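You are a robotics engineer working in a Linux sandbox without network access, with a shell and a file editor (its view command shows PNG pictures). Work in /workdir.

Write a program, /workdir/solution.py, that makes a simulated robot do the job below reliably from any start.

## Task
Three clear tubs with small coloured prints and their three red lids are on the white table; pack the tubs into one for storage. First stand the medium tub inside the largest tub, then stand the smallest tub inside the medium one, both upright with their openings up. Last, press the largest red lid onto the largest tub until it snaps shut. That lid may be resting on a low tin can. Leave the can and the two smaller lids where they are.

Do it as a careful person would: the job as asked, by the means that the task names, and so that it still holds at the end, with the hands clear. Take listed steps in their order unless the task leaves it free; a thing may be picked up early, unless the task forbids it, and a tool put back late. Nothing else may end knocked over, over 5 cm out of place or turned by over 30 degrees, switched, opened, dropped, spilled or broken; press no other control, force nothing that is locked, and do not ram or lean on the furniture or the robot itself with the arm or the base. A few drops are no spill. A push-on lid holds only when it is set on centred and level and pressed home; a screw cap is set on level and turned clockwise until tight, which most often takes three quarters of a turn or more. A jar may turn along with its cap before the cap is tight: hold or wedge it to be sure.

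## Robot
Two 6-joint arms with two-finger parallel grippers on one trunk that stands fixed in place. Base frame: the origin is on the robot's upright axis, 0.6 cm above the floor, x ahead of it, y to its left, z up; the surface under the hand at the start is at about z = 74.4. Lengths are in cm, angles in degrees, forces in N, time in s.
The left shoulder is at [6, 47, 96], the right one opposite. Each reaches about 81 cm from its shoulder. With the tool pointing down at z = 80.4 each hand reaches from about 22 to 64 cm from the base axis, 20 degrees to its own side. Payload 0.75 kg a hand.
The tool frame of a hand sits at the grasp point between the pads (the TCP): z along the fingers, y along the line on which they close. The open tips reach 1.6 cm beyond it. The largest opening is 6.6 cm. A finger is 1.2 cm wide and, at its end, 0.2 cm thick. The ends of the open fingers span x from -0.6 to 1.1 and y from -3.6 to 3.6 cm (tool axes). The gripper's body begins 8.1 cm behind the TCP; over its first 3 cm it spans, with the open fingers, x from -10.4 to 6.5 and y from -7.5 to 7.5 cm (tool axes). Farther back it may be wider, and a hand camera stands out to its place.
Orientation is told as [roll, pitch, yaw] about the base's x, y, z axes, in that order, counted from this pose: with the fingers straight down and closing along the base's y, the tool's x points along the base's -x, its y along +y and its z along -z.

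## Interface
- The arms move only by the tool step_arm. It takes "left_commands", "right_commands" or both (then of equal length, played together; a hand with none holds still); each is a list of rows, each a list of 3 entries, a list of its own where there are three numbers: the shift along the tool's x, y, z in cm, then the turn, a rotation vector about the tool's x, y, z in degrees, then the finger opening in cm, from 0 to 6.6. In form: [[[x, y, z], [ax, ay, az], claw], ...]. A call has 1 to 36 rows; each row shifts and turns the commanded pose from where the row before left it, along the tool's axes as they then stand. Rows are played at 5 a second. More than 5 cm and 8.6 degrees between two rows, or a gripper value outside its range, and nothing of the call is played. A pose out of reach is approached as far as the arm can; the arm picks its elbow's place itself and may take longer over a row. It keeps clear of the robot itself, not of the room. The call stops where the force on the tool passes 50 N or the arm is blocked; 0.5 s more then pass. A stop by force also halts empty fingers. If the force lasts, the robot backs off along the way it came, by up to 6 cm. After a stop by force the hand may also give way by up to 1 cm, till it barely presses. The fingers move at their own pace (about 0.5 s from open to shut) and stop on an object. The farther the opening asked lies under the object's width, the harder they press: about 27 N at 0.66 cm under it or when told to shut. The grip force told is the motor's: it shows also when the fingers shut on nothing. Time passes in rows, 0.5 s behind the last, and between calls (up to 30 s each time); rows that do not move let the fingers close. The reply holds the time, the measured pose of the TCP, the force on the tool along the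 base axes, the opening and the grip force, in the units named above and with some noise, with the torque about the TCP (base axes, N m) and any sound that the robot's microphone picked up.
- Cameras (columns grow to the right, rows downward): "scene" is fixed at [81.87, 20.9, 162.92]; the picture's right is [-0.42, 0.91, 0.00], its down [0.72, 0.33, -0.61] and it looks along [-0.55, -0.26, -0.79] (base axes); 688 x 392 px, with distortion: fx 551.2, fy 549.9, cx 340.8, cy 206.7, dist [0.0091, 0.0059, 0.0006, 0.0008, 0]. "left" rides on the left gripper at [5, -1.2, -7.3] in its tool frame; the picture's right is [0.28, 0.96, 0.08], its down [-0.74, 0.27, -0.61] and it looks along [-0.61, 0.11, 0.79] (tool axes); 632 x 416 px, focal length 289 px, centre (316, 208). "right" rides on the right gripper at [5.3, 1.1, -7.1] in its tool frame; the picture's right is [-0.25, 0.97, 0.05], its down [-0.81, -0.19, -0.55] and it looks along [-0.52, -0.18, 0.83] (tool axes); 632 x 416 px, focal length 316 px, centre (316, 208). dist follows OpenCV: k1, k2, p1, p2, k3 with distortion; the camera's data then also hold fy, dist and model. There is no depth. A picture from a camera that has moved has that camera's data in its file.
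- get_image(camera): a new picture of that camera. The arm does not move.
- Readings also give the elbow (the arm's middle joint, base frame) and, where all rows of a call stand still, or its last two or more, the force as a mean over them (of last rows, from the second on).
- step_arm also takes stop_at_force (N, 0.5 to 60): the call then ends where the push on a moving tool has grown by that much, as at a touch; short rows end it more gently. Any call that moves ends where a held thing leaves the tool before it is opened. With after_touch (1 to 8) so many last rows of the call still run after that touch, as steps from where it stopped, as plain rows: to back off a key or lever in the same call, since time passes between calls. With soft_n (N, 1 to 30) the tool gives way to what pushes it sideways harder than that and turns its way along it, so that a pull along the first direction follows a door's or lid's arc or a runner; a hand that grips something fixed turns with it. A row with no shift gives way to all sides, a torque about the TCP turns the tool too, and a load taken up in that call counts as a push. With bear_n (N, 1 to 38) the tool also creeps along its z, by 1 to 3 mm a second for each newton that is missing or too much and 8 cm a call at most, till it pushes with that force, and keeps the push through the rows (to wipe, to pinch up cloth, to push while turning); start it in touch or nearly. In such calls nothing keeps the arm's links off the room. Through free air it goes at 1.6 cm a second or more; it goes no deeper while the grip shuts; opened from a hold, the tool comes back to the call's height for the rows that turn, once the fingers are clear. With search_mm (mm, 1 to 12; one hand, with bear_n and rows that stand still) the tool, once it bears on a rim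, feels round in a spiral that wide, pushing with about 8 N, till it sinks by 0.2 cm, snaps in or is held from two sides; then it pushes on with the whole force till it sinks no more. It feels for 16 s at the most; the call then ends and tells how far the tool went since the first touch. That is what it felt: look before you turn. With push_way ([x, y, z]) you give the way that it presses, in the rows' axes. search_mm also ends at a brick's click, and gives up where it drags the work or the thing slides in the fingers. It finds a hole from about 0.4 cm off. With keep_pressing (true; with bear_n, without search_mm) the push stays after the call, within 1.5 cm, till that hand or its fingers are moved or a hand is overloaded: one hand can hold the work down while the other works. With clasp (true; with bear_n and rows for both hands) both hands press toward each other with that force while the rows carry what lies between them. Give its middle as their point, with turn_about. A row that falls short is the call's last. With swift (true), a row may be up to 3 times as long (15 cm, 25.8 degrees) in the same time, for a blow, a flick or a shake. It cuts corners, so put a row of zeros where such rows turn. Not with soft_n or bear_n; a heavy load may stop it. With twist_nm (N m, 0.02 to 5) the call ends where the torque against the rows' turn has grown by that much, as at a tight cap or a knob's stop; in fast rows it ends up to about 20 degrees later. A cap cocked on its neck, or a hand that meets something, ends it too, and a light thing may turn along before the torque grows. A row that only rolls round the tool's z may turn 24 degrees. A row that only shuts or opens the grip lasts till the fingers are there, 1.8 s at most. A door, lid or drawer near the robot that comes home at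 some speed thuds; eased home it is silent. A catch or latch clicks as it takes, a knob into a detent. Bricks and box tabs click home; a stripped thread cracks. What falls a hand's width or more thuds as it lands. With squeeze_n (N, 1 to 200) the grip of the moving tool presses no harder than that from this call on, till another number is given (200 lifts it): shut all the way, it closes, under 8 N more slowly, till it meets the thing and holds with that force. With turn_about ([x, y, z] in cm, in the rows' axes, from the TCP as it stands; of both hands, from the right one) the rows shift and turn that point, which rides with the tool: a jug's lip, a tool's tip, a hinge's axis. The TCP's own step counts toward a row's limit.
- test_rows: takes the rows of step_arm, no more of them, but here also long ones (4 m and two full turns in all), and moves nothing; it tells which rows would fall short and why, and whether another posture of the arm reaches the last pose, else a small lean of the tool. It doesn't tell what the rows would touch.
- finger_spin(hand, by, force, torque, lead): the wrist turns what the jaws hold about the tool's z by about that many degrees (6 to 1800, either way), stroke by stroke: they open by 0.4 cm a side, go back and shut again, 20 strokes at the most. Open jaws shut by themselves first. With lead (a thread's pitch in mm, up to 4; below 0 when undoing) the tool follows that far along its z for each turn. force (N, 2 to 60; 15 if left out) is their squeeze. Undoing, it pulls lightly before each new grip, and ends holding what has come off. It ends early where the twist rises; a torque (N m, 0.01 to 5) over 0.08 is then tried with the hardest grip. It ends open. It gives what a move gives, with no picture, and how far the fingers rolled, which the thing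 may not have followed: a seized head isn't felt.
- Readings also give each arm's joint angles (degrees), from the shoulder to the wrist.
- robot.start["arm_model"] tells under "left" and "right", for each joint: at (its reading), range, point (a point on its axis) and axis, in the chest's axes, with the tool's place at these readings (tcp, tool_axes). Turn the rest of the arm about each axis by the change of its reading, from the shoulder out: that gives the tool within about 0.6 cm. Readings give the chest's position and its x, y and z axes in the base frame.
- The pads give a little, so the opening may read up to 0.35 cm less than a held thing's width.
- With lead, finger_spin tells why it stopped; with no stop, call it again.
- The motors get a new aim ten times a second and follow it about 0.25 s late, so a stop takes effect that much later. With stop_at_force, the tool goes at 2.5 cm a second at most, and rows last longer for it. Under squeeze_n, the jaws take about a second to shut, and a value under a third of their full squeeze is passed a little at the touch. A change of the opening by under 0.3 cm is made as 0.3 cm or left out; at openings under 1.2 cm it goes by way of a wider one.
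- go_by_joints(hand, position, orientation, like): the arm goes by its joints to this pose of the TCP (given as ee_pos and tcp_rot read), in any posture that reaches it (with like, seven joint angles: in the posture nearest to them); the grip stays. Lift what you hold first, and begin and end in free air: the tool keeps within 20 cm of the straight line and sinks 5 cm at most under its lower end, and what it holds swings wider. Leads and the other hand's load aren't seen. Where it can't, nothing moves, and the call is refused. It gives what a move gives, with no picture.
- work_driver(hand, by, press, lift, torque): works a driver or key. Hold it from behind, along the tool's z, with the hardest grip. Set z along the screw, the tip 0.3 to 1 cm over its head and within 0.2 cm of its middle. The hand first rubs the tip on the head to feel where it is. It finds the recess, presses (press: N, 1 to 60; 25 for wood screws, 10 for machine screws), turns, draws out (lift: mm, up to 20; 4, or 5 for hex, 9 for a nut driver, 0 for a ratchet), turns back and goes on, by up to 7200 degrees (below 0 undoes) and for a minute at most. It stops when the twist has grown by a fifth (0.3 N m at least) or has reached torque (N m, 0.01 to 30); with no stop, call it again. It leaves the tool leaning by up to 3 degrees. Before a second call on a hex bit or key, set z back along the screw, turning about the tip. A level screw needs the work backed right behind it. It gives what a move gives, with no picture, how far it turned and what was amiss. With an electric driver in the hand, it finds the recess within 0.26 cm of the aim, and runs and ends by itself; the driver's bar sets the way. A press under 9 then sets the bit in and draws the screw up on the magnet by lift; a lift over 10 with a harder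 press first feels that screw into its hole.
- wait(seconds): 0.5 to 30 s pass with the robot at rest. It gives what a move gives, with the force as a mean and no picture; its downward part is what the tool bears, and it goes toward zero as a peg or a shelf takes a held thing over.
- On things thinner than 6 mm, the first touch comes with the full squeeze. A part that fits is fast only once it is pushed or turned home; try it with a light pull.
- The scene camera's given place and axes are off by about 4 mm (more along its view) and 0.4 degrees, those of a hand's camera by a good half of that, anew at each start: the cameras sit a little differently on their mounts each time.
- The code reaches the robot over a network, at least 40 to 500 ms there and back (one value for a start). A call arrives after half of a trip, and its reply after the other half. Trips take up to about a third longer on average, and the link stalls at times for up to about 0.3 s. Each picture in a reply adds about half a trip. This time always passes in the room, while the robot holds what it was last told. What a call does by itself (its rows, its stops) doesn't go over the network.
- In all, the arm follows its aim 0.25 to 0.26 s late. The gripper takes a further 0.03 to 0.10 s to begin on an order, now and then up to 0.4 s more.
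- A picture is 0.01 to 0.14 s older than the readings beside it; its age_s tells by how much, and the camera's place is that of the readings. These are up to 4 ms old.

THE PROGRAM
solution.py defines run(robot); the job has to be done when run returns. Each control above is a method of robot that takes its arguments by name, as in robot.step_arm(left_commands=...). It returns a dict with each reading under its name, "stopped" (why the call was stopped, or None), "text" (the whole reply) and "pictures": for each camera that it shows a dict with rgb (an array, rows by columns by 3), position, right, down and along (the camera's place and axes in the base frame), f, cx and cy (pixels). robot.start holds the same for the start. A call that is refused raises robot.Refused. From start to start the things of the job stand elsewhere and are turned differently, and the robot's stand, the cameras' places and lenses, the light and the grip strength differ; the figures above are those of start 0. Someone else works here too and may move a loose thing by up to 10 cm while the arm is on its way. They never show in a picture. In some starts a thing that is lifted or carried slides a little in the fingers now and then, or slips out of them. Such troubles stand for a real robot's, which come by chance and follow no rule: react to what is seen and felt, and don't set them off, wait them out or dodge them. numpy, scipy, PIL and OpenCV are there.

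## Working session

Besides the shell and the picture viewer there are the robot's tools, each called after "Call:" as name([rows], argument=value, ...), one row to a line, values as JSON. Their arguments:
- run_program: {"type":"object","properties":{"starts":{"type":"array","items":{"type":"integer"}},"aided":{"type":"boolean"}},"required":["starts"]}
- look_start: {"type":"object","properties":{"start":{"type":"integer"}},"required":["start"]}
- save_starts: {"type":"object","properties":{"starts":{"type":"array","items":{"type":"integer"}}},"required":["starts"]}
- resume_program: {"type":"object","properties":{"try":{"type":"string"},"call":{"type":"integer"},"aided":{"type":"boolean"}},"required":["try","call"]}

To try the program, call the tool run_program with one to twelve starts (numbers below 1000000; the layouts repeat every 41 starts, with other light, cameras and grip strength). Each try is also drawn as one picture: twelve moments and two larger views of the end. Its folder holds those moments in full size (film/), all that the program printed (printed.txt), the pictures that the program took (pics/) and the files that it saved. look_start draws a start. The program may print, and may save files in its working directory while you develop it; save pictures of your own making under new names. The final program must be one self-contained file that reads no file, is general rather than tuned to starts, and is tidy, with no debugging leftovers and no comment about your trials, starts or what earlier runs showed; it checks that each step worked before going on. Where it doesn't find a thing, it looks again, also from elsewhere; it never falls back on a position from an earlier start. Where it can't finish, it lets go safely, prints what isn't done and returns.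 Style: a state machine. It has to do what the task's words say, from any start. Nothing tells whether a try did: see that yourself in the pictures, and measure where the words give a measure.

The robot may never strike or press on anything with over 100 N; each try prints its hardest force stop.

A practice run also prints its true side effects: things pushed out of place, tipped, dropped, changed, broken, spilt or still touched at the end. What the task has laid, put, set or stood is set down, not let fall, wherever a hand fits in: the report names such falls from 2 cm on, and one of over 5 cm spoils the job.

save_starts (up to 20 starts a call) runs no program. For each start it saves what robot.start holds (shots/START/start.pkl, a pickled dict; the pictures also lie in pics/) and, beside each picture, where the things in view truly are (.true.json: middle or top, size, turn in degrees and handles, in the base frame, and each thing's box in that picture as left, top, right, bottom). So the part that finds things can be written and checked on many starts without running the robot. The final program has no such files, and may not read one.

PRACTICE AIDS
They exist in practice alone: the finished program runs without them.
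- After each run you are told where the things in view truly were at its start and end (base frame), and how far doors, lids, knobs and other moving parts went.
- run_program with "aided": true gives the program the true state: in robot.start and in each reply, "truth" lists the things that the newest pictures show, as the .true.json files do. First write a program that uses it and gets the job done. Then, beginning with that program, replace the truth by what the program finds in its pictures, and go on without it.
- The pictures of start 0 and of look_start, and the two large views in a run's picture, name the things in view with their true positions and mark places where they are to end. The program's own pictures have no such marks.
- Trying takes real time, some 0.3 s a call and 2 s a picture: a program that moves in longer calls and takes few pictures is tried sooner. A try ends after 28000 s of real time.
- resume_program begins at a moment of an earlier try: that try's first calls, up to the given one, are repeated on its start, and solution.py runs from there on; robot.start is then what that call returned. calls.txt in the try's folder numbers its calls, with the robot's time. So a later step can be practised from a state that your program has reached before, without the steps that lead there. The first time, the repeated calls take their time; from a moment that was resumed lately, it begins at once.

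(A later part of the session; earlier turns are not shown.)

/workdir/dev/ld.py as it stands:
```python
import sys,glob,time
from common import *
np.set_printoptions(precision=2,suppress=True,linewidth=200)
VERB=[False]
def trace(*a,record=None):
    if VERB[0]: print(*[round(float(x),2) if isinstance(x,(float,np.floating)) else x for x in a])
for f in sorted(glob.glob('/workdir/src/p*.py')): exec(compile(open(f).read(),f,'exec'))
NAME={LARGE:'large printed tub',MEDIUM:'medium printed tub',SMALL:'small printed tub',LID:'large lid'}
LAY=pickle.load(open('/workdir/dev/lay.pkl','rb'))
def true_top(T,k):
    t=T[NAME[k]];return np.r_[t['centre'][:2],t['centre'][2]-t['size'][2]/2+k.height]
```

```bash
cd /workdir; cat src/p5_plan.py
```

```text
# ------------------------------------------------------------------------------------------------
# Planning
# ------------------------------------------------------------------------------------------------

CRUISE = 9.5      # height above the table at which a carried thing's foot clears the tubs
SIGHT = 2.5       # from how far above its working pose the hand takes the deciding look
SLANT = 9.0       # of the lid while its far edge is hooked over the rim
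STANDOFF = 10.0   # from how far back along the fingers a thing is looked at
SPREAD = np.array([[0.3, 2, 0.3, 1.3], [0.3, -2, 0.3, 1.3], [0.3, 2.5, -3, 2.3], [0.3, -2.5, -3, 2.3]])  # open fingers


def fingertip(lean):
    """The lowest point between the fingertips, in tool axes, when the tool leans so far about its y."""
    return np.array([0.27 + 0.47 * np.clip(lean / 10, -1, 1), 0, 1.6])


class Hold(NamedTuple):
    """A way to hold a thing: the hand, its lean, and the thing's disc in tool axes."""
    hand: Hand
    lean: float
    disc: Disc

    @classmethod
    def at(cls, hand, lean, offset, bite):
        """The fingertips lie so far below the rim's plane, and the centre lies offset along the tool's y."""
        axis = UP @ turn("zy", 0, -lean) @ DOWN
        return cls(hand, lean, Disc(fingertip(lean) + [0, offset, 0], axis).raised(bite))

    def pose(self, disc, yaw):
        """The tool's pose, for one yaw or many, when the held thing lies at this disc."""
        level = turn("zy", 0, -self.lean) @ DOWN
        axes = swing(UP, disc.axis) @ turn("zy", yaw, 0) @ swing(level @ self.disc.axis, UP) @ level
        return Pose(disc.centre - axes @ self.disc.centre, axes)

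    @property
    def side(self):
        """The sign of the tool's y on which the held thing's centre lies."""
        return np.sign(self.disc.centre[1])

    @property
    def pinch(self):
        """The point of the rim that is between the fingers, in tool axes."""
        tip = fingertip(self.lean)
        return tip + self.disc.axis * ((self.disc.centre - tip) @ self.disc.axis)

    def inward(self, pose):
        """The level direction from the fingers to the held thing's centre."""
        return self.side * unit(pose.axes[..., 1] * [1, 1, 0])

    def aside(self, pose, distance):
        """The pose shifted toward the held thing's side, which bares what lay under that thing to the camera."""
        into_view = max(0.3 + self.lean / 120, 0) * unit(pose.axes[..., 0] * [1, 1, 0])
        return pose.moved(distance * (self.inward(pose) + into_view))

    def viewing(self, pose, standoff):
        """The pose drawn back so that the camera has in sight what would be held at that pose."""
        return pose.moved(standoff * pose.axes @ [0.4, 0.08 * self.disc.centre[1], -1])

    def slanted(self, pose, slant):
        """The pose raised by tipping the held thing about its far edge."""
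        hinge = self.pinch + 2 * (self.disc.centre - self.pinch)
        tip = Rot.from_rotvec(slant * unit(np.cross(self.disc.axis, hinge - self.pinch)), degrees=True).as_matrix()
        return Pose(pose.place + pose.axes @ (hinge - tip @ hinge), pose.axes @ tip)

    def berth(self, kind, pose, rims):
        """The shift from a pose at which the tub and the outer finger have room in the rims, as low as may be."""
        rise = np.arange(0, 5, 0.25)[:, None]
        finger = np.r_[[0.75, 0.7, 1.6] + rise * [0.2, 0.42, -1], [-0.22, 0.7, 1.6] + rise * [-0.36, 0.42, -1]]
        goal, shifts = pose.to_base(self.disc), lattice(span(0.8, 0.1), span(0.8, 0.1), np.arange(0.5, 1.25, 0.1))
        points = pose.place + (finger * [1, -self.side, 1]) @ pose.axes.T + shifts[:, None]
        room = np.min([np.minimum(
            np.where((points - disc.centre) @ disc.axis < 0.1, outer.radius - 0.15 - apart(points, disc.centre), 9).min(1),
            outer.radius - kind.radius - 0.3 - apart(goal.centre + shifts, disc.centre)) for outer, disc in rims.items()], 0)
        best = (np.minimum(room, 0.2) + 0.05 * room - 0.12 * shifts[:, 2]).argmax()
        trace('  berth', shifts[best], room[best])
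        return shifts[best]

    def balls(self, kind):
        size = max(kind.height / 2, 1.5)
        ring = self.disc.raised(-kind.height / 2).centre + spokes(6, self.disc.axis) * (kind.radius + 0.7 - size)
        return np.c_[ring, np.full(6, size)]


class Transfer(NamedTuple):
    """How a thing gets from where it lies to a goal."""
    cost: float
    hold: Hold
    pick_yaw: float
    place_yaw: float
    source: Disc
    goal: Disc


def peek(kind):
    """How far aside a held thing has to be for the large tub to be seen past it."""
    return kind.radius + 3.5


class Planner:
    """Chooses holds, poses and ways by their reach and their distance from everything else."""
    LEANS = (0, 10, -10, 18, -18, 25, -25, 31, -31, -37, -43, -49, -54, -59)
    YAWS = np.arange(0.0, 360, 10)

    def __init__(self, hands, room, places):
        self.hands, self.room, self.places = hands, room, places
        self.table = TABLE
        self.shunned = []

    def shun(self, pose):
        """Make poses like this one dearer from now on."""
        self.shunned.append(pose)

    def hover(self, kind, disc):
        """The shift from a disc straight up to a thing's carrying height."""
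        return max(self.table + CRUISE + kind.height - disc.centre[2], 2.5) * UP

    def lift(self, kind, disc):
        """The shift that takes a thing up from a disc, and away from the platform if that is close."""
        away = (disc.centre - np.clip(disc.centre, *Room.PLATFORM)) * [1, 1, 0]
        return self.hover(kind, disc) + unit(away) * max(kind.radius + 4 - norm(away), 0)

    def cost(self, hand, stations, load=SPREAD, handled=()):
        """What speaks against each station; the handled things are meant to be close to the fingers."""
        joints = hand.joints_at(stations)
        margin = joint_margin(joints)
        points, radii = hand.balls_at(joints, load)
        cost = self.room.crowding(points, radii) + shortfall(margin, 20, 16) + np.where(margin < 3, np.inf, 0)
        spare = REACH - norm(stations[:, 1:3])
        headroom = (points[..., 2] - radii)[:, 3:len(HAND_BALLS)].min(1) - self.table
        cost += shortfall(spare, 3.5, 2.0) + shortfall(headroom, 2.5, 1.0) + np.where(np.minimum(spare, headroom) < 0.3, np.inf, 0)
        tool = slice(0, len(HAND_BALLS) + len(load))
        cost += shortfall((apart(points, hand.shoulder) - radii)[:, tool].min(1), 12, 2)
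        for kind, disc in self.places.items():
            some = slice(3, len(HAND_BALLS)) if kind in handled else tool
            beside = np.maximum(apart(points[:, some], disc.centre) - kind.radius - 0.4, 0)
            above = np.maximum(points[:, some, 2] - disc.centre[2], 0)
            cost += shortfall((np.hypot(beside, above) - radii[some]).min(1), 2, 0.8)
        return cost

    def pose_cost(self, hand, poses, load=SPREAD, handled=()):
        """For each yaw, the cost of the worst of these poses."""
        cost = np.max([self.cost(hand, hand.station_of(pose), load, handled) for pose in poses], 0)
        for other in self.shunned:
            alike = np.einsum("nij,ij->n", poses[0].axes, other.axes) > 2.3
            cost += 0.8 * alike * (apart(poses[0].place, other.place) < 12)
        return cost + 0.2 * (hand.station_of(poses[0])[:, 5] / 160) ** 2

    def transfers(self, kind, source, goal, onto_tub):
        """Ways to pinch a thing at the source and set it down at the goal, the best first."""
        options = []
        for hand in self.hands:
            if max(apart(hand.shoulder, disc.centre) for disc in (source, goal)) > 76:
                continue
            for lean, side in lattice(self.LEANS, (1, -1)):
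                hold = Hold.at(hand, lean, side * kind.radius, kind.bite)
                load, handled = hold.balls(kind), (kind, LARGE)
                pick, place = hold.pose(source, self.YAWS), hold.pose(goal, self.YAWS)
                above = place.moved(self.hover(kind, goal))
                picking = np.maximum(
                    self.pose_cost(hand, [pick.moved(self.lift(kind, source))], load, (kind,)),
                    self.pose_cost(hand, [pick, hold.viewing(pick, STANDOFF)], SPREAD, self.around(source)))
                placing = np.maximum(
                    self.pose_cost(hand, [place, above, hold.aside(above, peek(kind) * onto_tub),
                                          hold.slanted(place, SLANT * (kind is LID and onto_tub))], load, handled),
                    self.pose_cost(hand, [hold.viewing(place, STANDOFF * onto_tub)], SPREAD, handled))
                swivel = abs(hand.station_of(pick)[:, None, 5] - hand.station_of(place)[:, 5])
                blindness = shortfall(hand.share_in_view(hold.disc, kind.radius + 0.3), 0.85, 0.2 if kind is LID else 0.4)
                total = picking[:, None] + placing + swivel / 600 + blindness + (lean / (20 if lean > 0 else 32)) ** 2
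                i, j = np.unravel_index(total.argmin(), total.shape)
                options.append(Transfer(total[i, j], hold, self.YAWS[i], self.YAWS[j], source, goal))
        return sorted((o for o in options if np.isfinite(o.cost)), key=lambda o: o.cost)

    def around(self, disc):
        """The things that lie in, on or around the one at this disc."""
        return [kind for kind, other in self.places.items() if apart(other.centre, disc.centre) < LARGE.radius]

    def relays(self, kind, source, goal, taken):
        """Ways to a free spot on the table from which the goal can be served, costed for both legs."""
        spots = self.room.free_spots(kind.radius, taken)
        first, second = (min(self.hands, key=lambda h: apart(h.shoulder, disc.centre)) for disc in (source, goal))
        strain = np.maximum(abs(apart(spots, first.shoulder) - 42), abs(apart(spots, second.shoulder) - 42))
        strain += 3 * self.room.crowding(spots[:, None] + 10 * UP, 10)
        options = []
        for _ in range(min(4, len(spots))):
            spot = Disc(np.r_[spots[strain.argmin(), :2], self.table + kind.height])
            strain[apart(spots, spot.centre) < 7] += 99
            for onward in self.transfers(kind, spot, goal, True)[:1]:
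                options += [o._replace(cost=o.cost + onward.cost + 3) for o in self.transfers(kind, source, spot, False)]
        return options

    def pointings(self, disc):
        """Holds and yaws with which shut fingers point at a disc's centre, the best first."""
        options = []
        for hand in self.hands:
            for lean in (0, 6, 12, 18, 24, 30, 36):
                hold = Hold.at(hand, lean, 0, 0)
                pose = hold.pose(disc, self.YAWS)
                cost = self.pose_cost(hand, [pose, hold.viewing(pose, STANDOFF)], SPREAD, self.around(disc)) + (lean / 24) ** 2
                options.append((cost.min(), hold, self.YAWS[cost.argmin()]))
        return [option[1:] for option in sorted(options, key=lambda o: o[0]) if np.isfinite(option[0])]

    def route(self, hand, start, end, load=SPREAD):
        """Stations that lead from start to end: directly, or by a swing that is higher or nearer to the shoulder."""
        routes = [[end]]
        for rise, out in lattice((0, 5, 10, 16, 22), (0, 1, 22, 30, 38, 46, 54)):
            legs = np.array([start, start, end, end])
            legs[:, 2] = max(start[2], end[2]) + rise
            legs[1:3, 1] = (start[1], end[1])[out] if out < 2 else out
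            legs[:, 1] = np.minimum(legs[:, 1], np.sqrt(max(58 ** 2 - legs[0, 2] ** 2, 1)))
            routes += [[*legs[1:3], end], [*legs, end]]

        def dearness(stations):
            path = sweep([start, *stations])
            cost = self.cost(hand, path[1:], load)
            return cost.max() + 0.1 * cost.sum() + 0.02 * len(path)

        return min(routes, key=dearness)
```

```bash
cd /workdir; cat src/p6_job.py
```

```text
# ------------------------------------------------------------------------------------------------
# The job
# ------------------------------------------------------------------------------------------------

PARKED = np.array([0.0, 24, 32, 0, 0, 0])  # station: drawn in, and higher than anything on the table
NESTED = {MEDIUM: FLOOR + MEDIUM.height - LARGE.height,  # where each rim ends, counted from the large tub's
          SMALL: 2 * FLOOR + SMALL.height - LARGE.height,
          LID: LID_RESTING}
ROUGH = Leeway(4.5, 1.6, 8.0, aslant=True)  # for a thing that was last seen from elsewhere
WIDE = Leeway(3.0, 1.4, 4.0)                # ... from a hand's width away
NEAR = Leeway(1.8, 0.9, 4.0, aslant=True)   # ... from a little farther off
CLOSE = Leeway(1.0, 0.4, 2.0)               # ... from almost here
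STILL = Leeway(0.3, 0.25, 1.5)              # ... a moment ago
HOOKING = (  # the lid's slant, how far it lies beyond its seat, and how far above it
    (SLANT, 1.1, 0.5), (SLANT, 1.0, -0.3), (SLANT, -0.05, -0.4), (5.0, -0.2, -0.4))
PRESSES = (Hand.push_home, Hand.seek, Hand.push_home)  # tried in turn before the lid is laid anew
PATIENCE = 16  # setbacks after which the job is given up


class Job:
    """The state machine. Each state is a method that returns the next one; a Setback leads to recover > plan.

    begin > survey (> search) > plan (> scout) > approach > grasp > carry, and from there
      with a tub:          nest (> peer) > inspect > plan
      with the lid:        lay_lid > press > finish
      for the other hand:  put_down > plan
    """

    def __init__(self, robot):
        self.link = Link(robot)
        self.hands = [Hand(self.link, side) for side in ("left", "right")]
        self.room = Room()
        self.places = {}  # kind: where it was last seen lying
        self.nested = {}  # kind: how far off centre it stands in the large tub
        self.planner = Planner(self.hands, self.room, self.places)
        self.todo = [MEDIUM, SMALL, LID]
        self.leads, self.doubts = [], []
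        self.hand = self.hands[0]          # the one at work
        self.mishap = self.hand.pose.place  # where that hand was when something last went wrong
        self.transfer = self.hold = self.source = None
        self.mouth = self.beside = None  # the large rim as seen from right above; a pose to see it past the load
        self.table_measured = self.may_be_inside = False
        self.presses = []  # the ways of pressing that are still to be tried on the laid lid

    def run(self):
        state, setbacks = self.begin, 0
        while state:
            trace('STATE', state.__name__, self.link.reply['time'])
            try:
                state = state()
            except (Setback, self.link.robot.Refused) as setback:
                print(f"{state.__name__}: {setback}")
                trace('SETBACK', state.__name__, str(setback))
                setbacks += 1
                state = self.recover if setbacks < PATIENCE else self.give_up if setbacks < PATIENCE + 3 else None
        self.report()

    def report(self):
        steps = {MEDIUM: "the medium tub is not in the large one", SMALL: "the small tub is not in the medium one",
                 LID: "the large lid is not snapped on"}
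        print("Not done: " + "; ".join(steps[kind] for kind in self.todo) if self.todo
              else "Done: the tubs are nested and the lid is snapped on.")

    @property
    def kind(self):
        return self.todo[0]

    # -- moving and looking --

    def travel(self, hand, station, load=SPREAD):
        route = self.planner.route(hand, hand.station, station, load)
        trace('  route', len(route), station)
        hand.follow(route)

    def park(self, but=None):
        for hand in self.hands:
            if hand is not but and stride(hand.station, PARKED) > 1:
                self.travel(hand, PARKED)

    def reach_out(self, hand, station):
        """Bring an empty hand to a station with its fingers open, the other hand being out of the way."""
        self.park(but=hand)
        self.hand, hand.opening = hand, FINGERS_OPEN
        self.travel(hand, station)

    def point_at(self, disc):
        """Bring the better hand to look at a disc, ready to touch its centre; gives the hold and yaw for that."""
        for hold, yaw in self.planner.pointings(disc)[:4]:
            station = hold.hand.station_for(hold.viewing(hold.pose(disc, yaw), STANDOFF))
            self.park(but=hold.hand)
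            if hold.hand.accepts([station]):
                self.reach_out(hold.hand, station)
                return hold, yaw
        raise Setback("no hand gets there")

    def look(self, kind, leeway, view=None):
        """Measure a thing anew, and give it as it seems to the hand at work. Inner tubs stand in for the large one."""
        hand, view, known = self.hand, view or self.hand.view(), self.places.pop(kind)
        if leeway is ROUGH:
            known = known.levelled()
            leeway = leeway._replace(depth=4.5 if kind is LID else leeway.depth + (not self.table_measured))
        guess = hand.seeming(known)
        disc = see(view, kind, guess, leeway)
        for inner, offset in self.nested.items():
            if kind is LARGE and disc is None:
                rim = see(view, inner, guess.raised(NESTED[inner]).moved(offset), leeway)
                disc = rim and rim.raised(-NESTED[inner]).moved(-offset)
                trace('  INNER', inner.name, disc is not None)
        if disc is None or hand.actual(disc).centre[2] < self.planner.table - 0.8:
            self.doubts.append((kind, known.centre))
            self.planner.shun(hand.pose)
            raise Setback(f"the {kind.name} is not seen where it was")
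        if kind is not LID:
            hand.vertical = unit(hand.vertical + 3 * disc.axis)
        self.places[kind] = hand.actual(disc)
        trace('  saw', kind.name, disc.centre, np.degrees(disc.axis[:2]), TRUE(kind))
        return disc

    def stands_inside(self, kind, view):
        """Whether a tub stands level and at its full depth in the large one, as just measured in the same view."""
        middle = self.hand.seeming(self.places[LARGE]).raised(NESTED[kind])
        disc = see(view, kind, middle, Leeway(LARGE.radius - kind.radius, 0.5, 4.0))
        trace('  inside', kind.name, None if disc is None else (disc.centre - middle.centre, angle(disc.axis, middle.axis)), TRUE(kind))
        if disc:
            self.nested[kind] = (disc.centre - middle.centre) * [1, 1, 0]
        return disc is not None

    def check_hold(self, view=None):
        """Make sure that the thing is still between the fingers, and measure how it lies there now."""
        if self.hand.reading("width") < 0.1:
            raise Setback(f"the {self.kind.name} is not in the fingers")
        pose, planned = self.hand.pose, self.transfer.hold
        disc = see_held(view or self.hand.view(), self.kind, pose.to_base(planned.disc), pose.place + pose.axes @ planned.pinch)
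        trace('  held', None if disc is None else (pose.to_tool(disc).centre - planned.disc.centre, np.degrees(pose.to_tool(disc).axis - planned.disc.axis)), TRUE(self.kind))
        if disc is not None:
            self.hold = planned._replace(disc=pose.to_tool(disc))

    def seated(self):
        """The tool's pose when the held thing is in its place in or on the large tub."""
        pose = self.hold.pose(self.mouth.raised(SIGHT), self.transfer.place_yaw)
        return pose.moved((NESTED[self.kind] - SIGHT) * UP)

    def let_go(self, opening, rest):
        """Open the fingers a little and draw them up off the rim. What clings to them is stood down and shaken off."""
        hand, kind, low = self.hand, self.kind, self.hand.pose
        fall = np.clip((low.to_base(self.hold.disc).centre - rest.centre) @ rest.axis, 0, 1.2)
        standing = low.moved((fall + 0.3) * (0.4 * self.hold.inward(low) - UP))
        hand.grip(opening)
        self.hold = None
        for _ in range(5):
            lying = see(hand.view(), kind, rest, Leeway(1.2, 0.8, 6.0)) or rest
            hand.glide(low.moved(1.5 * UP), 0.2, touching=True)
            view = hand.view()
            trace('  stays', lying.centre - rest.centre, see(view, kind, lying, STILL) and 1, 'follows', see(view, kind, lying.moved(1.5 * UP), Leeway(0.8, 0.7, 10.0)) is not None, TRUE(kind))
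            if see(view, kind, lying, STILL) or not see(view, kind, lying.moved(1.5 * UP), Leeway(0.8, 0.7, 10.0)):
                break
            hand.glide(standing, 0.2, touching=True)
            hand.wriggle()
        hand.glide(low.moved(3 * UP), 0.3)

    def set_down(self, disc, yaw):
        """Lower the held thing from above a disc onto it, and let go."""
        self.hand.glide(self.hold.pose(disc.raised(0.5), yaw), 0.3, touching=True)
        self.places[self.kind] = self.hand.actual(disc)
        self.let_go(2.0, disc)

    def get_clear(self):
        """Set back what the hand at work still holds, and raise it off the things."""
        hand = self.hand
        for each in self.hands:
            if not each.anchored:
                each.anchor()
        if self.hold and hand.reading("width") > 0.1:
            kind, yaw = self.kind, self.transfer.pick_yaw
            hand.glide(hand.pose.moved(self.planner.hover(kind, hand.pose.to_base(self.hold.disc))), 0.3)
            above = self.hold.pose(self.source, yaw).moved(self.planner.lift(kind, self.source))
            self.travel(hand, hand.station_for(above), self.hold.balls(kind))
            self.check_hold()
            self.set_down(self.source, yaw)
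        self.hold = None
        if hand.pose.place[2] < TABLE + 14:
            hand.grip(max(hand.opening, 1.5))
            hand.glide(hand.pose.moved(5 * UP), 0.3)

    def adopt_leads(self):
        """Give each missing thing its best lead that no other thing takes; tells whether the next step can start."""
        def worth(lead):
            return lead.score - 0.25 * sum(k is lead.kind and apart(c, lead.centre) < 3 for k, c in self.doubts)

        for lead in sorted(self.leads, key=worth, reverse=True):
            wanted = lead.kind in (LARGE, *self.todo) and lead.kind not in self.places and worth(lead) > 0.7
            if wanted and all(LID in (kind, lead.kind) or apart(disc.centre, lead.centre) > kind.radius + 2
                              for kind, disc in self.places.items()):
                self.places[lead.kind] = Disc(lead.centre + (self.planner.table - TABLE) * UP)
                trace('  lead', lead.kind.name, lead.centre, worth(lead), TRUE(lead.kind))
        self.room.measure(self.places)
        return LARGE in self.places and self.kind in self.places

    # -- states --

    def begin(self):
        self.get_clear()
        return self.survey

    def survey(self):
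        """Look at the whole table with the arms out of the way."""
        self.park()
        pictures = [self.link.picture("scene")] + [self.link.robot.start["pictures"]["scene"]] * (not self.leads)
        self.leads = []
        for view in map(View, pictures):
            ground = find_ground(view)
            if ground:
                self.room.carve(view, ground)
            self.leads += [*tub_leads(view, ground), *lid_leads(view)]
        return self.plan if self.adopt_leads() else self.search

    def search(self):
        """Look for what the fixed camera does not show from high over the table, with the hands' cameras."""
        def remoteness(lookout):
            hand, station = lookout
            pose = hand.pose_at(hand.joints_at(station))
            return apart(pose.place - 15 * pose.axes[:, 0], self.mishap)

        lookouts = [(hand, np.array([bearing * np.sign(hand.shoulder[1]), out, 32, 0, 0, 0]))
                    for hand in self.hands for bearing in (-60, -25, 10, 45, 80, 115) for out in (24, 42)]
        for hand, station in sorted(lookouts, key=remoteness):
            self.reach_out(hand, station)
            view = hand.view()
            self.leads += [*tub_leads(view), *lid_leads(view)]
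            if self.adopt_leads():
                return self.plan
        self.doubts.clear()
        self.may_be_inside = self.kind is not LID
        raise Setback(f"the {(self.kind if LARGE in self.places else LARGE).name} is nowhere to be seen")

    def plan(self):
        """Choose the hand, the hold and the goal for the next thing."""
        kind, planner = self.kind, self.planner
        if kind not in self.places or LARGE not in self.places:
            return self.peer if self.may_be_inside and LARGE in self.places else self.survey
        if self.presses:
            return self.press
        source, goal = self.places[kind].levelled(), Disc(self.places[LARGE].centre).raised(NESTED[kind])
        options = [] if LARGE in planner.around(source) else planner.transfers(kind, source, goal, True)
        if not options or options[0].cost > 4:
            taken = [lead.centre for lead in self.leads if lead.kind is LID] + [d.centre for d in self.places.values()]
            options = sorted(options + planner.relays(kind, source, goal, taken), key=lambda o: o.cost)
        for option in options[:6]:
            hold, pick = option.hold, option.hold.pose(source, option.pick_yaw)
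            self.park(but=hold.hand)
            trace('  option', hold.hand.side, option.cost, hold.lean, hold.disc.centre, hold.hand.station_for(pick), option.goal.centre)
            if hold.hand.accepts([hold.hand.station_for(pose) for pose in (hold.viewing(pick, STANDOFF), pick.moved(-0.5 * UP))]):
                self.transfer = option
                return self.scout if option.goal is goal else self.approach
        del self.places[kind]
        self.doubts.append((kind, source.centre))
        raise Setback(f"no hand can bring the {kind.name} to the large tub")

    def scout(self):
        """Measure the large tub with the empty hand from the very pose in which the load will hide it.

        The hand's true axes are some degrees off their readings, so only a look from that pose is exact.
        """
        kind, hold, yaw = self.kind, self.transfer.hold, self.transfer.place_yaw
        hand = hold.hand
        self.reach_out(hand, hand.station_for(hold.viewing(hold.pose(self.transfer.goal, yaw), STANDOFF)))
        rim = self.look(LARGE, ROUGH)
        if apart(self.places[LARGE].centre, self.transfer.goal.centre) > 3.5:
            raise Setback("the large tub stands elsewhere than planned for")
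        slant = SLANT * (kind is LID)
        hand.glide(hold.slanted(hold.pose(rim.raised(SIGHT + 1.5), yaw), slant))
        rim = self.look(LARGE, NEAR)
        hand.glide(hold.slanted(hold.pose(rim.raised(SIGHT), yaw), slant), 0.4)
        view = hand.view()
        self.mouth = self.look(LARGE, CLOSE, view)
        for inner in self.nested:
            self.stands_inside(inner, view)
        self.beside = hold.aside(hold.pose(self.mouth, yaw).moved(self.planner.hover(kind, self.mouth)), peek(kind))
        hand.glide(self.beside)
        self.look(LARGE, WIDE)
        return self.approach

    def approach(self):
        """Come down over the thing's rim, looking again at each stage."""
        kind, hold, yaw = self.kind, self.transfer.hold, self.transfer.pick_yaw
        hand = hold.hand
        self.reach_out(hand, hand.station_for(hold.viewing(hold.pose(self.transfer.source, yaw), STANDOFF)))
        disc = self.look(kind, ROUGH)
        if not self.places[kind].resembles(self.transfer.source):
            raise Setback(f"the {kind.name} lies otherwise than planned for")
        hand.glide(hold.viewing(hold.pose(disc.raised(2), yaw), 4))
        disc = self.look(kind, NEAR)
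        hand.opening = kind.opening
        hand.glide(hold.pose(disc.raised(SIGHT), yaw), 0.4)
        self.source = self.look(kind, CLOSE)
        return self.grasp

    def grasp(self):
        """Pinch the rim and lift the thing."""
        kind, hand = self.kind, self.hand
        above = self.transfer.hold.pose(self.source.raised(SIGHT), self.transfer.pick_yaw)
        pose = above.moved(-SIGHT * self.places[kind].levelled().axis)
        if kind is LID:
            hand.glide(pose.moved(-0.2 * UP), 0.15, touching=True)
            hand.relax()
            trace('  touch', hand.pose.place - pose.place)
        else:
            self.planner.table, self.table_measured = self.places[kind].centre[2] - kind.height, True
            hand.glide(pose, 0.25, touching=True)
        if hand.pose.place[2] > pose.place[2] + 0.6:
            raise Setback(f"the fingers do not get down over the {kind.name}")
        hand.grip(0.0)
        if not 0.1 < hand.reading("width") < 1.2:
            raise Setback(f"the fingers missed the rim of the {kind.name}")
        self.hold = self.transfer.hold
        del self.places[kind]
        hand.glide(pose.moved(self.planner.lift(kind, self.source)), 0.5)
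        self.check_hold()
        return self.carry

    def carry(self):
        """Take the thing to beside the large tub and see that this has stayed put, or to over its spot on the table."""
        kind, hand, hold, goal = self.kind, self.hand, self.hold, self.transfer.goal
        if LARGE not in self.planner.around(goal):
            above = hold.pose(goal, self.transfer.place_yaw).moved(self.planner.hover(kind, goal))
            self.travel(hand, hand.station_for(above), hold.balls(kind))
            return self.put_down
        self.may_be_inside = kind is not LID
        self.travel(hand, hand.station_for(self.beside), hold.balls(kind))
        view, before = hand.view(), hand.seeming(self.places[LARGE])
        self.check_hold(view)
        shift = apart(self.look(LARGE, NEAR, view).centre, before.centre)
        trace('  SHIFT', shift)
        if shift > 0.8:
            raise Setback("the large tub has moved")
        return self.lay_lid if kind is LID else self.nest

    def put_down(self):
        """Set the thing down where it can be taken again."""
        self.check_hold()
        self.set_down(Disc(self.transfer.goal.centre, self.hand.vertical), self.transfer.place_yaw)
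        return self.plan

    def nest(self):
        """Lower the tub into the large one, off centre by the room that the outer finger needs."""
        kind, hand = self.kind, self.hand
        offset = self.nested.get(MEDIUM, np.zeros(3))
        rims = {LARGE: self.mouth} | {k: self.mouth.raised(NESTED[k]).moved(offset) for k in self.nested}
        entry = kind.height + 1.5 - NESTED[kind]
        hand.glide(self.seated().moved(offset + entry * UP), 0.5)
        self.check_hold()
        low = self.seated().moved(offset)
        shift = self.hold.berth(kind, low, rims)
        low = low.moved(shift * [1, 1, 0])
        hand.settle(low.moved((entry - 0.7) * UP), 0.3, 2)
        hand.glide(low.moved((shift[2] + 1.8) * UP), 0.3, touching=True)
        hand.glide(low.moved(shift[2] * UP), 0.2, touching=True)
        trace('  low', hand.pose.place - low.place - shift[2] * UP, self.check_hold(), TRUE(LARGE))
        self.let_go(1.0, self.mouth.raised(NESTED[kind]).moved(offset))
        hand.opening = FINGERS_OPEN
        hand.glide(self.transfer.hold.viewing(hand.pose, 6))
        return self.inspect

    def peer(self):
        """Bring a camera over the large tub, in which a tub that is lost from sight may have ended."""
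        self.may_be_inside = False
        self.point_at(Disc(self.places[LARGE].centre))
        return self.inspect

    def inspect(self):
        """See that the tub stands level on the bottom of the one around it."""
        view = self.hand.view()
        self.look(LARGE, WIDE if self.may_be_inside else ROUGH, view)
        if not self.stands_inside(self.kind, view):
            self.planner.shun(self.hand.pose)
            raise Setback(f"the {self.kind.name} is not seen inside the large tub")
        self.may_be_inside = False
        self.todo.pop(0)
        return self.plan

    def lay_lid(self):
        """Hook the slanted lid's far edge over the rim, which centres it, and lower it like a hinged one."""
        hand = self.hand
        hand.glide(self.hold.slanted(self.seated(), SLANT).moved(1.5 * (UP + self.hold.inward(hand.pose))), 0.4)
        self.check_hold()
        self.link.snapped = False
        seated = self.seated()
        inward = unit((seated.axes @ (self.hold.disc.centre - self.hold.pinch)) * [1, 1, 0])
        for slant, beyond, height in HOOKING:
            pose = self.hold.slanted(seated, slant).moved(beyond * inward + height * UP)
            hand.glide(pose, 0.1, touching=True)
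            trace('  HOOK', slant, beyond, (hand.pose.place - pose.place) @ np.array([inward, np.cross(UP, inward), UP]).T, inward, hand.view() and TRUE(LID), TRUE(LARGE))
        self.places[LARGE] = hand.actual(self.mouth.moved(-0.3 * inward))
        self.places[LID] = self.places[LARGE].raised(LID_RESTING)
        self.presses = list(PRESSES)
        self.let_go(1.8, self.places[LID])
        trace('  LAID', hand.view() and TRUE(LID), TRUE(LARGE))
        return self.press

    def press(self):
        """Push the lid's middle down with shut fingers until it snaps."""
        hold, yaw = self.point_at(Disc(self.places[LID].centre))
        hand, lid = self.hand, self.look(LID, ROUGH)
        if self.places[LID].centre[2] < self.planner.table + LARGE.height - 1.5 or angle(self.places[LID].axis, UP) > 13:
            self.presses.clear()
            raise Setback("the lid does not lie flat on the tub")
        self.places[LARGE] = self.places[LID].raised(-LID_RESTING)
        push = self.presses.pop(0)
        hand.glide(hold.viewing(hold.pose(lid.raised(2), yaw), 4))
        lid = self.look(LID, NEAR)
        hand.opening = 0.0
        hand.glide(hold.pose(lid.raised(1.5), yaw), 0.4)
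        hand.glide(hold.pose(lid.raised(-LID.bite), yaw), 0.2, touching=True)
        push(hand)
        trace('  AFTER', hand.view() and TRUE(LID), TRUE(LARGE), int(self.link.snapped))
        if not self.link.snapped:
            raise Setback("the lid does not snap")
        self.todo.pop(0)
        return self.finish

    def finish(self):
        self.park()

    def recover(self):
        """Get the hand clear and start the step afresh."""
        self.mishap = self.hand.pose.place
        self.get_clear()
        return self.plan

    def give_up(self):
        self.get_clear()
        return self.finish


def run(robot):
    Job(robot).run()
```

```bash
cd /workdir; ls; ls tries 2>/dev/null | tail -15; D=$(ls -d */032_start7 032_start7 2>/dev/null); echo $D; grep -v '  move' $D/trace.txt | cut -c1-220 | awk '/STATE plan/{n++} n>=3' | head -90
```

```text
dev
pics
runs
shots
solution.py
src
start0
runs/032_start7
STATE plan 113.1
  option right 2.51 -18 [-0.05 -5.68  1.12] [ -32.62   55.63    2.59    0.     18.   -157.38] [ 47.61 -84.16  83.48]
STATE scout 113.1
  route 1 [ -46.2    51.64   18.32    0.     18.   -143.8 ]
  view 32
   cand [0.35 0.19 0.11] [-1.06 -0.74] score 0.99 stray 0.17 vote 0.84
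   found 0.99
  saw large tub [ 48.34 -83.26  82.88] [-2.8 -4. ] | true [47.5, -83.8] 82.5 tilt 0
  view 33
   cand [ 0.27 -0.24 -0.09] [-1.19 -2.8 ] score 0.8 stray 0.77 vote 0.63
   found 0.74
  saw large tub [ 48.33 -83.9   83.06] [-3.99 -6.8 ] | true [47.5, -83.8] 82.5 tilt 0
  view 34
   cand [ 0.12  0.04 -0.02] [ 0.27 -0.28] score 0.76 stray 0.21 vote 0.61
   found 0.76
  saw large tub [ 48.35 -84.04  83.12] [-3.72 -7.07] | true [47.5, -83.8] 82.5 tilt 0
   cand [ 0.08 -0.44 -0.15] [0.9  0.39] score 0.89 stray 0.32 vote 0.57
   cand [-0.88 -0.61  0.53] [3.33 0.96] score 0.44 stray 1.48 vote 0.35
   found 0.88
  inside medium tub (([ 0.08, -0.44, -0.15]), (0.9859115032786652)) | true [47.6, -84.2] 81.6 tilt 0
   cand [ 0.62 -0.07  0.01] [-0.7   3.67] score 0.88 stray 0.94 vote 0.62
   cand [ 0.96 -1.27  0.31] [-1.79 -0.14] score 0.36 stray 0.87 vote 0.4
   cand [ 0.62 -0.07  0.02] [-0.71  3.68] score 0.89 stray 0.94 vote 0.4
   found 0.81
  inside small tub (([ 0.62, -0.07,  0.02]), (3.7583942139480597)) | true [48.2, -83.8] 80.7 tilt 0
  view 35
   cand [-0.83  0.57  0.65] [3.13 2.8 ] score 0.85 stray 1.14 vote 0.55
   cand [-1.35 -0.43 -1.27] [1.52 0.28] score 0.47 stray 0.91 vote 0.33
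   found 0.72
  saw large tub [ 47.49 -83.51  82.47] [-0.59 -4.27] | true [47.5, -83.8] 82.5 tilt 0
STATE approach 125.0
  route 1 [ -27.93   54.72   13.33    0.     18.   -162.07]
  view 36
   cand [ 0.67 -1.68  1.64] [-1.    1.83] score 1.0 stray 0.46 vote 0.68
   found 0.98
  saw large lid [ 61.16 -73.19  80.3 ] [-2.37 -3.08] | true [60.8, -73.6] 80.3 tilt 0
  view 37
   cand [ 0.38 -0.07  0.03] [ 0.09 -1.48] score 1.0 stray 0.37 vote 0.58
   found 0.99
  saw large lid [ 61.46 -73.52  80.63] [-2.28 -4.56] | true [60.8, -73.6] 80.3 tilt 0
  view 38
   cand [ 0.12  0.03 -0.03] [0.35 0.5 ] score 0.97 stray 0.32 vote 0.56
   found 0.96
  saw large lid [ 61.49 -73.82  80.75] [-1.92 -4.06] | true [60.8, -73.6] 80.3 tilt 0
STATE grasp 132.8
  touch [ 0.14 -0.06  0.09]
  grip 0.0 [ 60.28 -79.69  81.73] w 0.0 20.4
SETBACK grasp the fingers missed the rim of the large lid
STATE recover 138.7
  grip 1.5 [ 60.28 -79.69  81.73] w 1.51 0.0
STATE plan 142.4
  option right 2.07 -18 [-0.05 -5.68  1.12] [ -33.29   57.49    4.34    0.     18.   -156.71] [ 47.4  -83.86  83.58]
STATE scout 142.4
  route 3 [ -46.14   51.28   18.41    0.     18.   -143.86]
  view 39
   cand [ 0.61 -0.45 -0.05] [-0.92  0.45] score 0.99 stray 0.13 vote 0.88
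   found 0.99
  saw large tub [ 48.3  -83.25  82.86] [-2.29 -4.46] | true [47.5, -83.8] 82.5 tilt 0
  view 40
   cand [ 0.22 -0.12 -0.11] [-1.53 -2.25] score 0.75 stray 0.7 vote 0.58
   cand [ 0.31 -0.07 -0.31] [1.77 5.41] score 0.78 stray 1.47 vote 0.36
   found 0.7
  saw large tub [ 48.3  -83.87  83.07] [-3.82 -6.71] | true [47.5, -83.8] 82.5 tilt 0
  view 41
   cand [ 0.16  0.03 -0.04] [0.3  0.02] score 0.76 stray 0.2 vote 0.62
   found 0.75
  saw large tub [ 48.37 -84.01  83.12] [-3.52 -6.69] | true [47.5, -83.8] 82.5 tilt 0
   cand [ 0.07 -0.43 -0.11] [0.55 0.49] score 0.88 stray 0.23 vote 0.55
   cand [-0.88 -0.63  0.54] [3.19 0.44] score 0.51 stray 1.47 vote 0.38
   cand [ 0.3  -0.95  0.27] [ 2.04 -2.24] score 0.39 stray 1.11 vote 0.33
   found 0.88
  inside medium tub (([ 0.07, -0.43, -0.11]), (0.7360693301647505)) | true [47.6, -84.2] 81.6 tilt 0
   cand [ 0.62 -0.06  0.03] [-0.93  3.54] score 0.94 stray 0.92 vote 0.61
   cand [ 0.62 -0.06  0.03] [-1.03  3.59] score 0.91 stray 0.94 vote 0.45
   cand [ 0.85 -1.34  0.23] [-0.38  1.07] score 0.43 stray 0.67 vote 0.42
   cand [ 0.84 -1.32 -0.16] [0.35 2.49] score 0.47 stray 0.67 vote 0.4
   cand [ 1.14 -1.84  0.25] [-0.07 -0.44] score 0.36 stray 0.82 vote 0.39
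   found 0.85
  inside small tub (([ 0.62, -0.06,  0.03]), (3.6659662106869337)) | true [48.2, -83.8] 80.7 tilt 0
  view 42
   cand [-0.86  0.52  0.57] [2.96 2.38] score 0.85 stray 1.03 vote 0.49
   cand [-1.34 -0.5  -1.43] [2.23 0.4 ] score 0.51 stray 1.11 vote 0.38
   cand [-0.76  0.4  -0.69] [-0.95  3.65] score 0.45 stray 1.05 vote 0.32
   found 0.74
  saw large tub [ 47.48 -83.55  82.46] [-0.56 -4.32] | true [47.5, -83.8] 82.5 tilt 0
STATE approach 152.7
  route 1 [ -28.77   56.53   15.09    0.     18.   -161.23]
  view 43
   cand [ 0.76 -2.01 -0.04] [-0.57 -1.41] score 1.0 stray 0.19 vote 0.7
   found 1.0
```

```bash
cd /workdir; D=runs/032_start7; grep -E 'STATE (grasp|plan)|touch|grip|SETBACK|option|saw large lid' $D/trace.txt | cut -c1-170 | awk '/STATE plan/{n++} n>=3' | head -60; cd dev; python3 c4.py 0.7 3 032_start7:36-38 032_start7:43-45
```

```text
STATE plan 113.1
  option right 2.51 -18 [-0.05 -5.68  1.12] [ -32.62   55.63    2.59    0.     18.   -157.38] [ 47.61 -84.16  83.48]
  saw large lid [ 61.16 -73.19  80.3 ] [-2.37 -3.08] | true [60.8, -73.6] 80.3 tilt 0
  saw large lid [ 61.46 -73.52  80.63] [-2.28 -4.56] | true [60.8, -73.6] 80.3 tilt 0
  saw large lid [ 61.49 -73.82  80.75] [-1.92 -4.06] | true [60.8, -73.6] 80.3 tilt 0
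STATE grasp 132.8
  touch [ 0.14 -0.06  0.09]
  grip 0.0 [ 60.28 -79.69  81.73] w 0.0 20.4
SETBACK grasp the fingers missed the rim of the large lid
  grip 1.5 [ 60.28 -79.69  81.73] w 1.51 0.0
STATE plan 142.4
  option right 2.07 -18 [-0.05 -5.68  1.12] [ -33.29   57.49    4.34    0.     18.   -156.71] [ 47.4  -83.86  83.58]
  saw large lid [ 62.43 -75.1   80.38] [-1.86 -6.29] | true [62.0, -75.6] 80.4 tilt 3
  saw large lid [ 62.64 -75.54  80.78] [-1.12 -6.97] | true [62.0, -75.6] 80.4 tilt 3
  saw large lid [ 62.72 -75.81  80.88] [-0.88 -6.69] | true [62.0, -75.6] 80.4 tilt 3
STATE grasp 160.8
  touch [-0.01 -0.25 -0.09]
  grip 0.0 [ 61.26 -81.93  80.63] w 0.0 0.0
SETBACK grasp the fingers missed the rim of the large lid
  grip 1.5 [ 61.24 -81.94  80.65] w 1.51 0.1
STATE plan 170.4
  option right 2.69 -25 [ 0.01 -5.68  1.15] [ -35.24   57.39    3.52    0.     25.   -154.76] [ 47.38 -83.89  83.56]
  saw large lid [ 63.83 -80.03  80.16] [-3.21 -5.44] | true [64.4, -82.1] 78.7 tilt 19
SETBACK approach the large lid lies otherwise than planned for
STATE plan 182.6
  option right 3.3 25 [ 0.53 -5.68  1.15] [-33.39  57.03   3.7    0.   -25.    53.39] [ 47.25 -83.87  83.47]
  saw large lid [ 64.81 -82.63  79.04] [  4.57 -21.48] | true [64.4, -82.1] 78.7 tilt 19
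SETBACK approach the large lid lies otherwise than planned for
  grip 6.6 [ 55.78 -82.47  88.77] w 6.59 0.0
STATE plan 206.1
  option right 5.43 -49 [0.18 5.68 1.27] [-32.8   55.36   0.22 -18.59  40.38 179.63] [ 48.62 -84.39  83.18]
  option right 5.75 -43 [0.14 5.68 1.23] [ -32.77   57.17    1.58  -17.17   34.67 -178.08] [ 48.62 -84.39  83.18]
  saw large lid [ 64.95 -82.    79.13] [  3.08 -22.21] | true [64.4, -82.1] 78.7 tilt 19
  saw large lid [ 64.44 -82.04  78.82] [  3.1  -22.26] | true [64.4, -82.1] 78.7 tilt 19
  saw large lid [ 64.13 -82.21  78.56] [  3.57 -22.36] | true [64.4, -82.1] 78.7 tilt 19
STATE grasp 230.8
  touch [ 0.12 -0.21  0.04]
  grip 0.0 [ 65.53 -77.79  81.65] w 0.04 0.0
SETBACK grasp the fingers missed the rim of the large lid
  grip 1.5 [ 65.55 -77.71  81.59] w 1.55 0.1
STATE plan 240.4
  option right 5.1 -49 [0.18 5.68 1.27] [-32.94  54.79   0.34 -19.68  36.99 179.38] [ 47.95 -84.6   83.96]
  option right 5.38 -43 [0.14 5.68 1.23] [ -32.92   56.67    1.59  -18.35   31.31 -178.29] [ 47.95 -84.6   83.96]
  saw large lid [ 65.49 -82.55  77.22] [-2.05 -4.73] | true [65.0, -82.8] 76.8 tilt 0
SETBACK approach the large lid lies otherwise than planned for
STATE plan 255.5
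  option right 6.89 31 [ 0.48 -5.68  1.17] [-32.39  57.91  -0.48   0.   -31.    32.39] [ 47.98 -84.6   83.95]
  saw large lid [ 65.25 -83.49  77.08] [-0.99 -4.64] | true [65.0, -82.8] 76.8 tilt 0
  saw large lid [ 64.96 -83.1   76.86] [-0.54 -4.9 ] | true [65.0, -82.8] 76.8 tilt 0
  saw large lid [ 64.86 -82.93  76.54] [-0.03 -5.25] | true [65.0, -82.8] 76.8 tilt 0
STATE grasp 281.6
  touch [ 1.12 -0.63  3.4 ]
SETBACK grasp the fingers do not get down over the large lid
  grip 4.2 [ 65.78 -78.25  81.7 ] w 4.18 0.1
STATE plan 289.5
  option right 6.34 31 [ 0.48 -5.68  1.17] [-32.41  57.5   -0.44   0.   -31.    32.41] [ 48.54 -84.63  83.23]
  saw large lid [ 65.29 -83.87  77.07] [-0.84 -4.67] | true [65.2, -83.1] 76.8 tilt 0
  saw large lid [ 65.08 -83.41  76.82] [-0.52 -4.98] | true [65.2, -83.1] 76.8 tilt 0
  saw large lid [ 64.87 -83.22  76.59] [-0.65 -5.4 ] | true [65.2, -83.1] 76.8 tilt 0
STATE grasp 311.3
```

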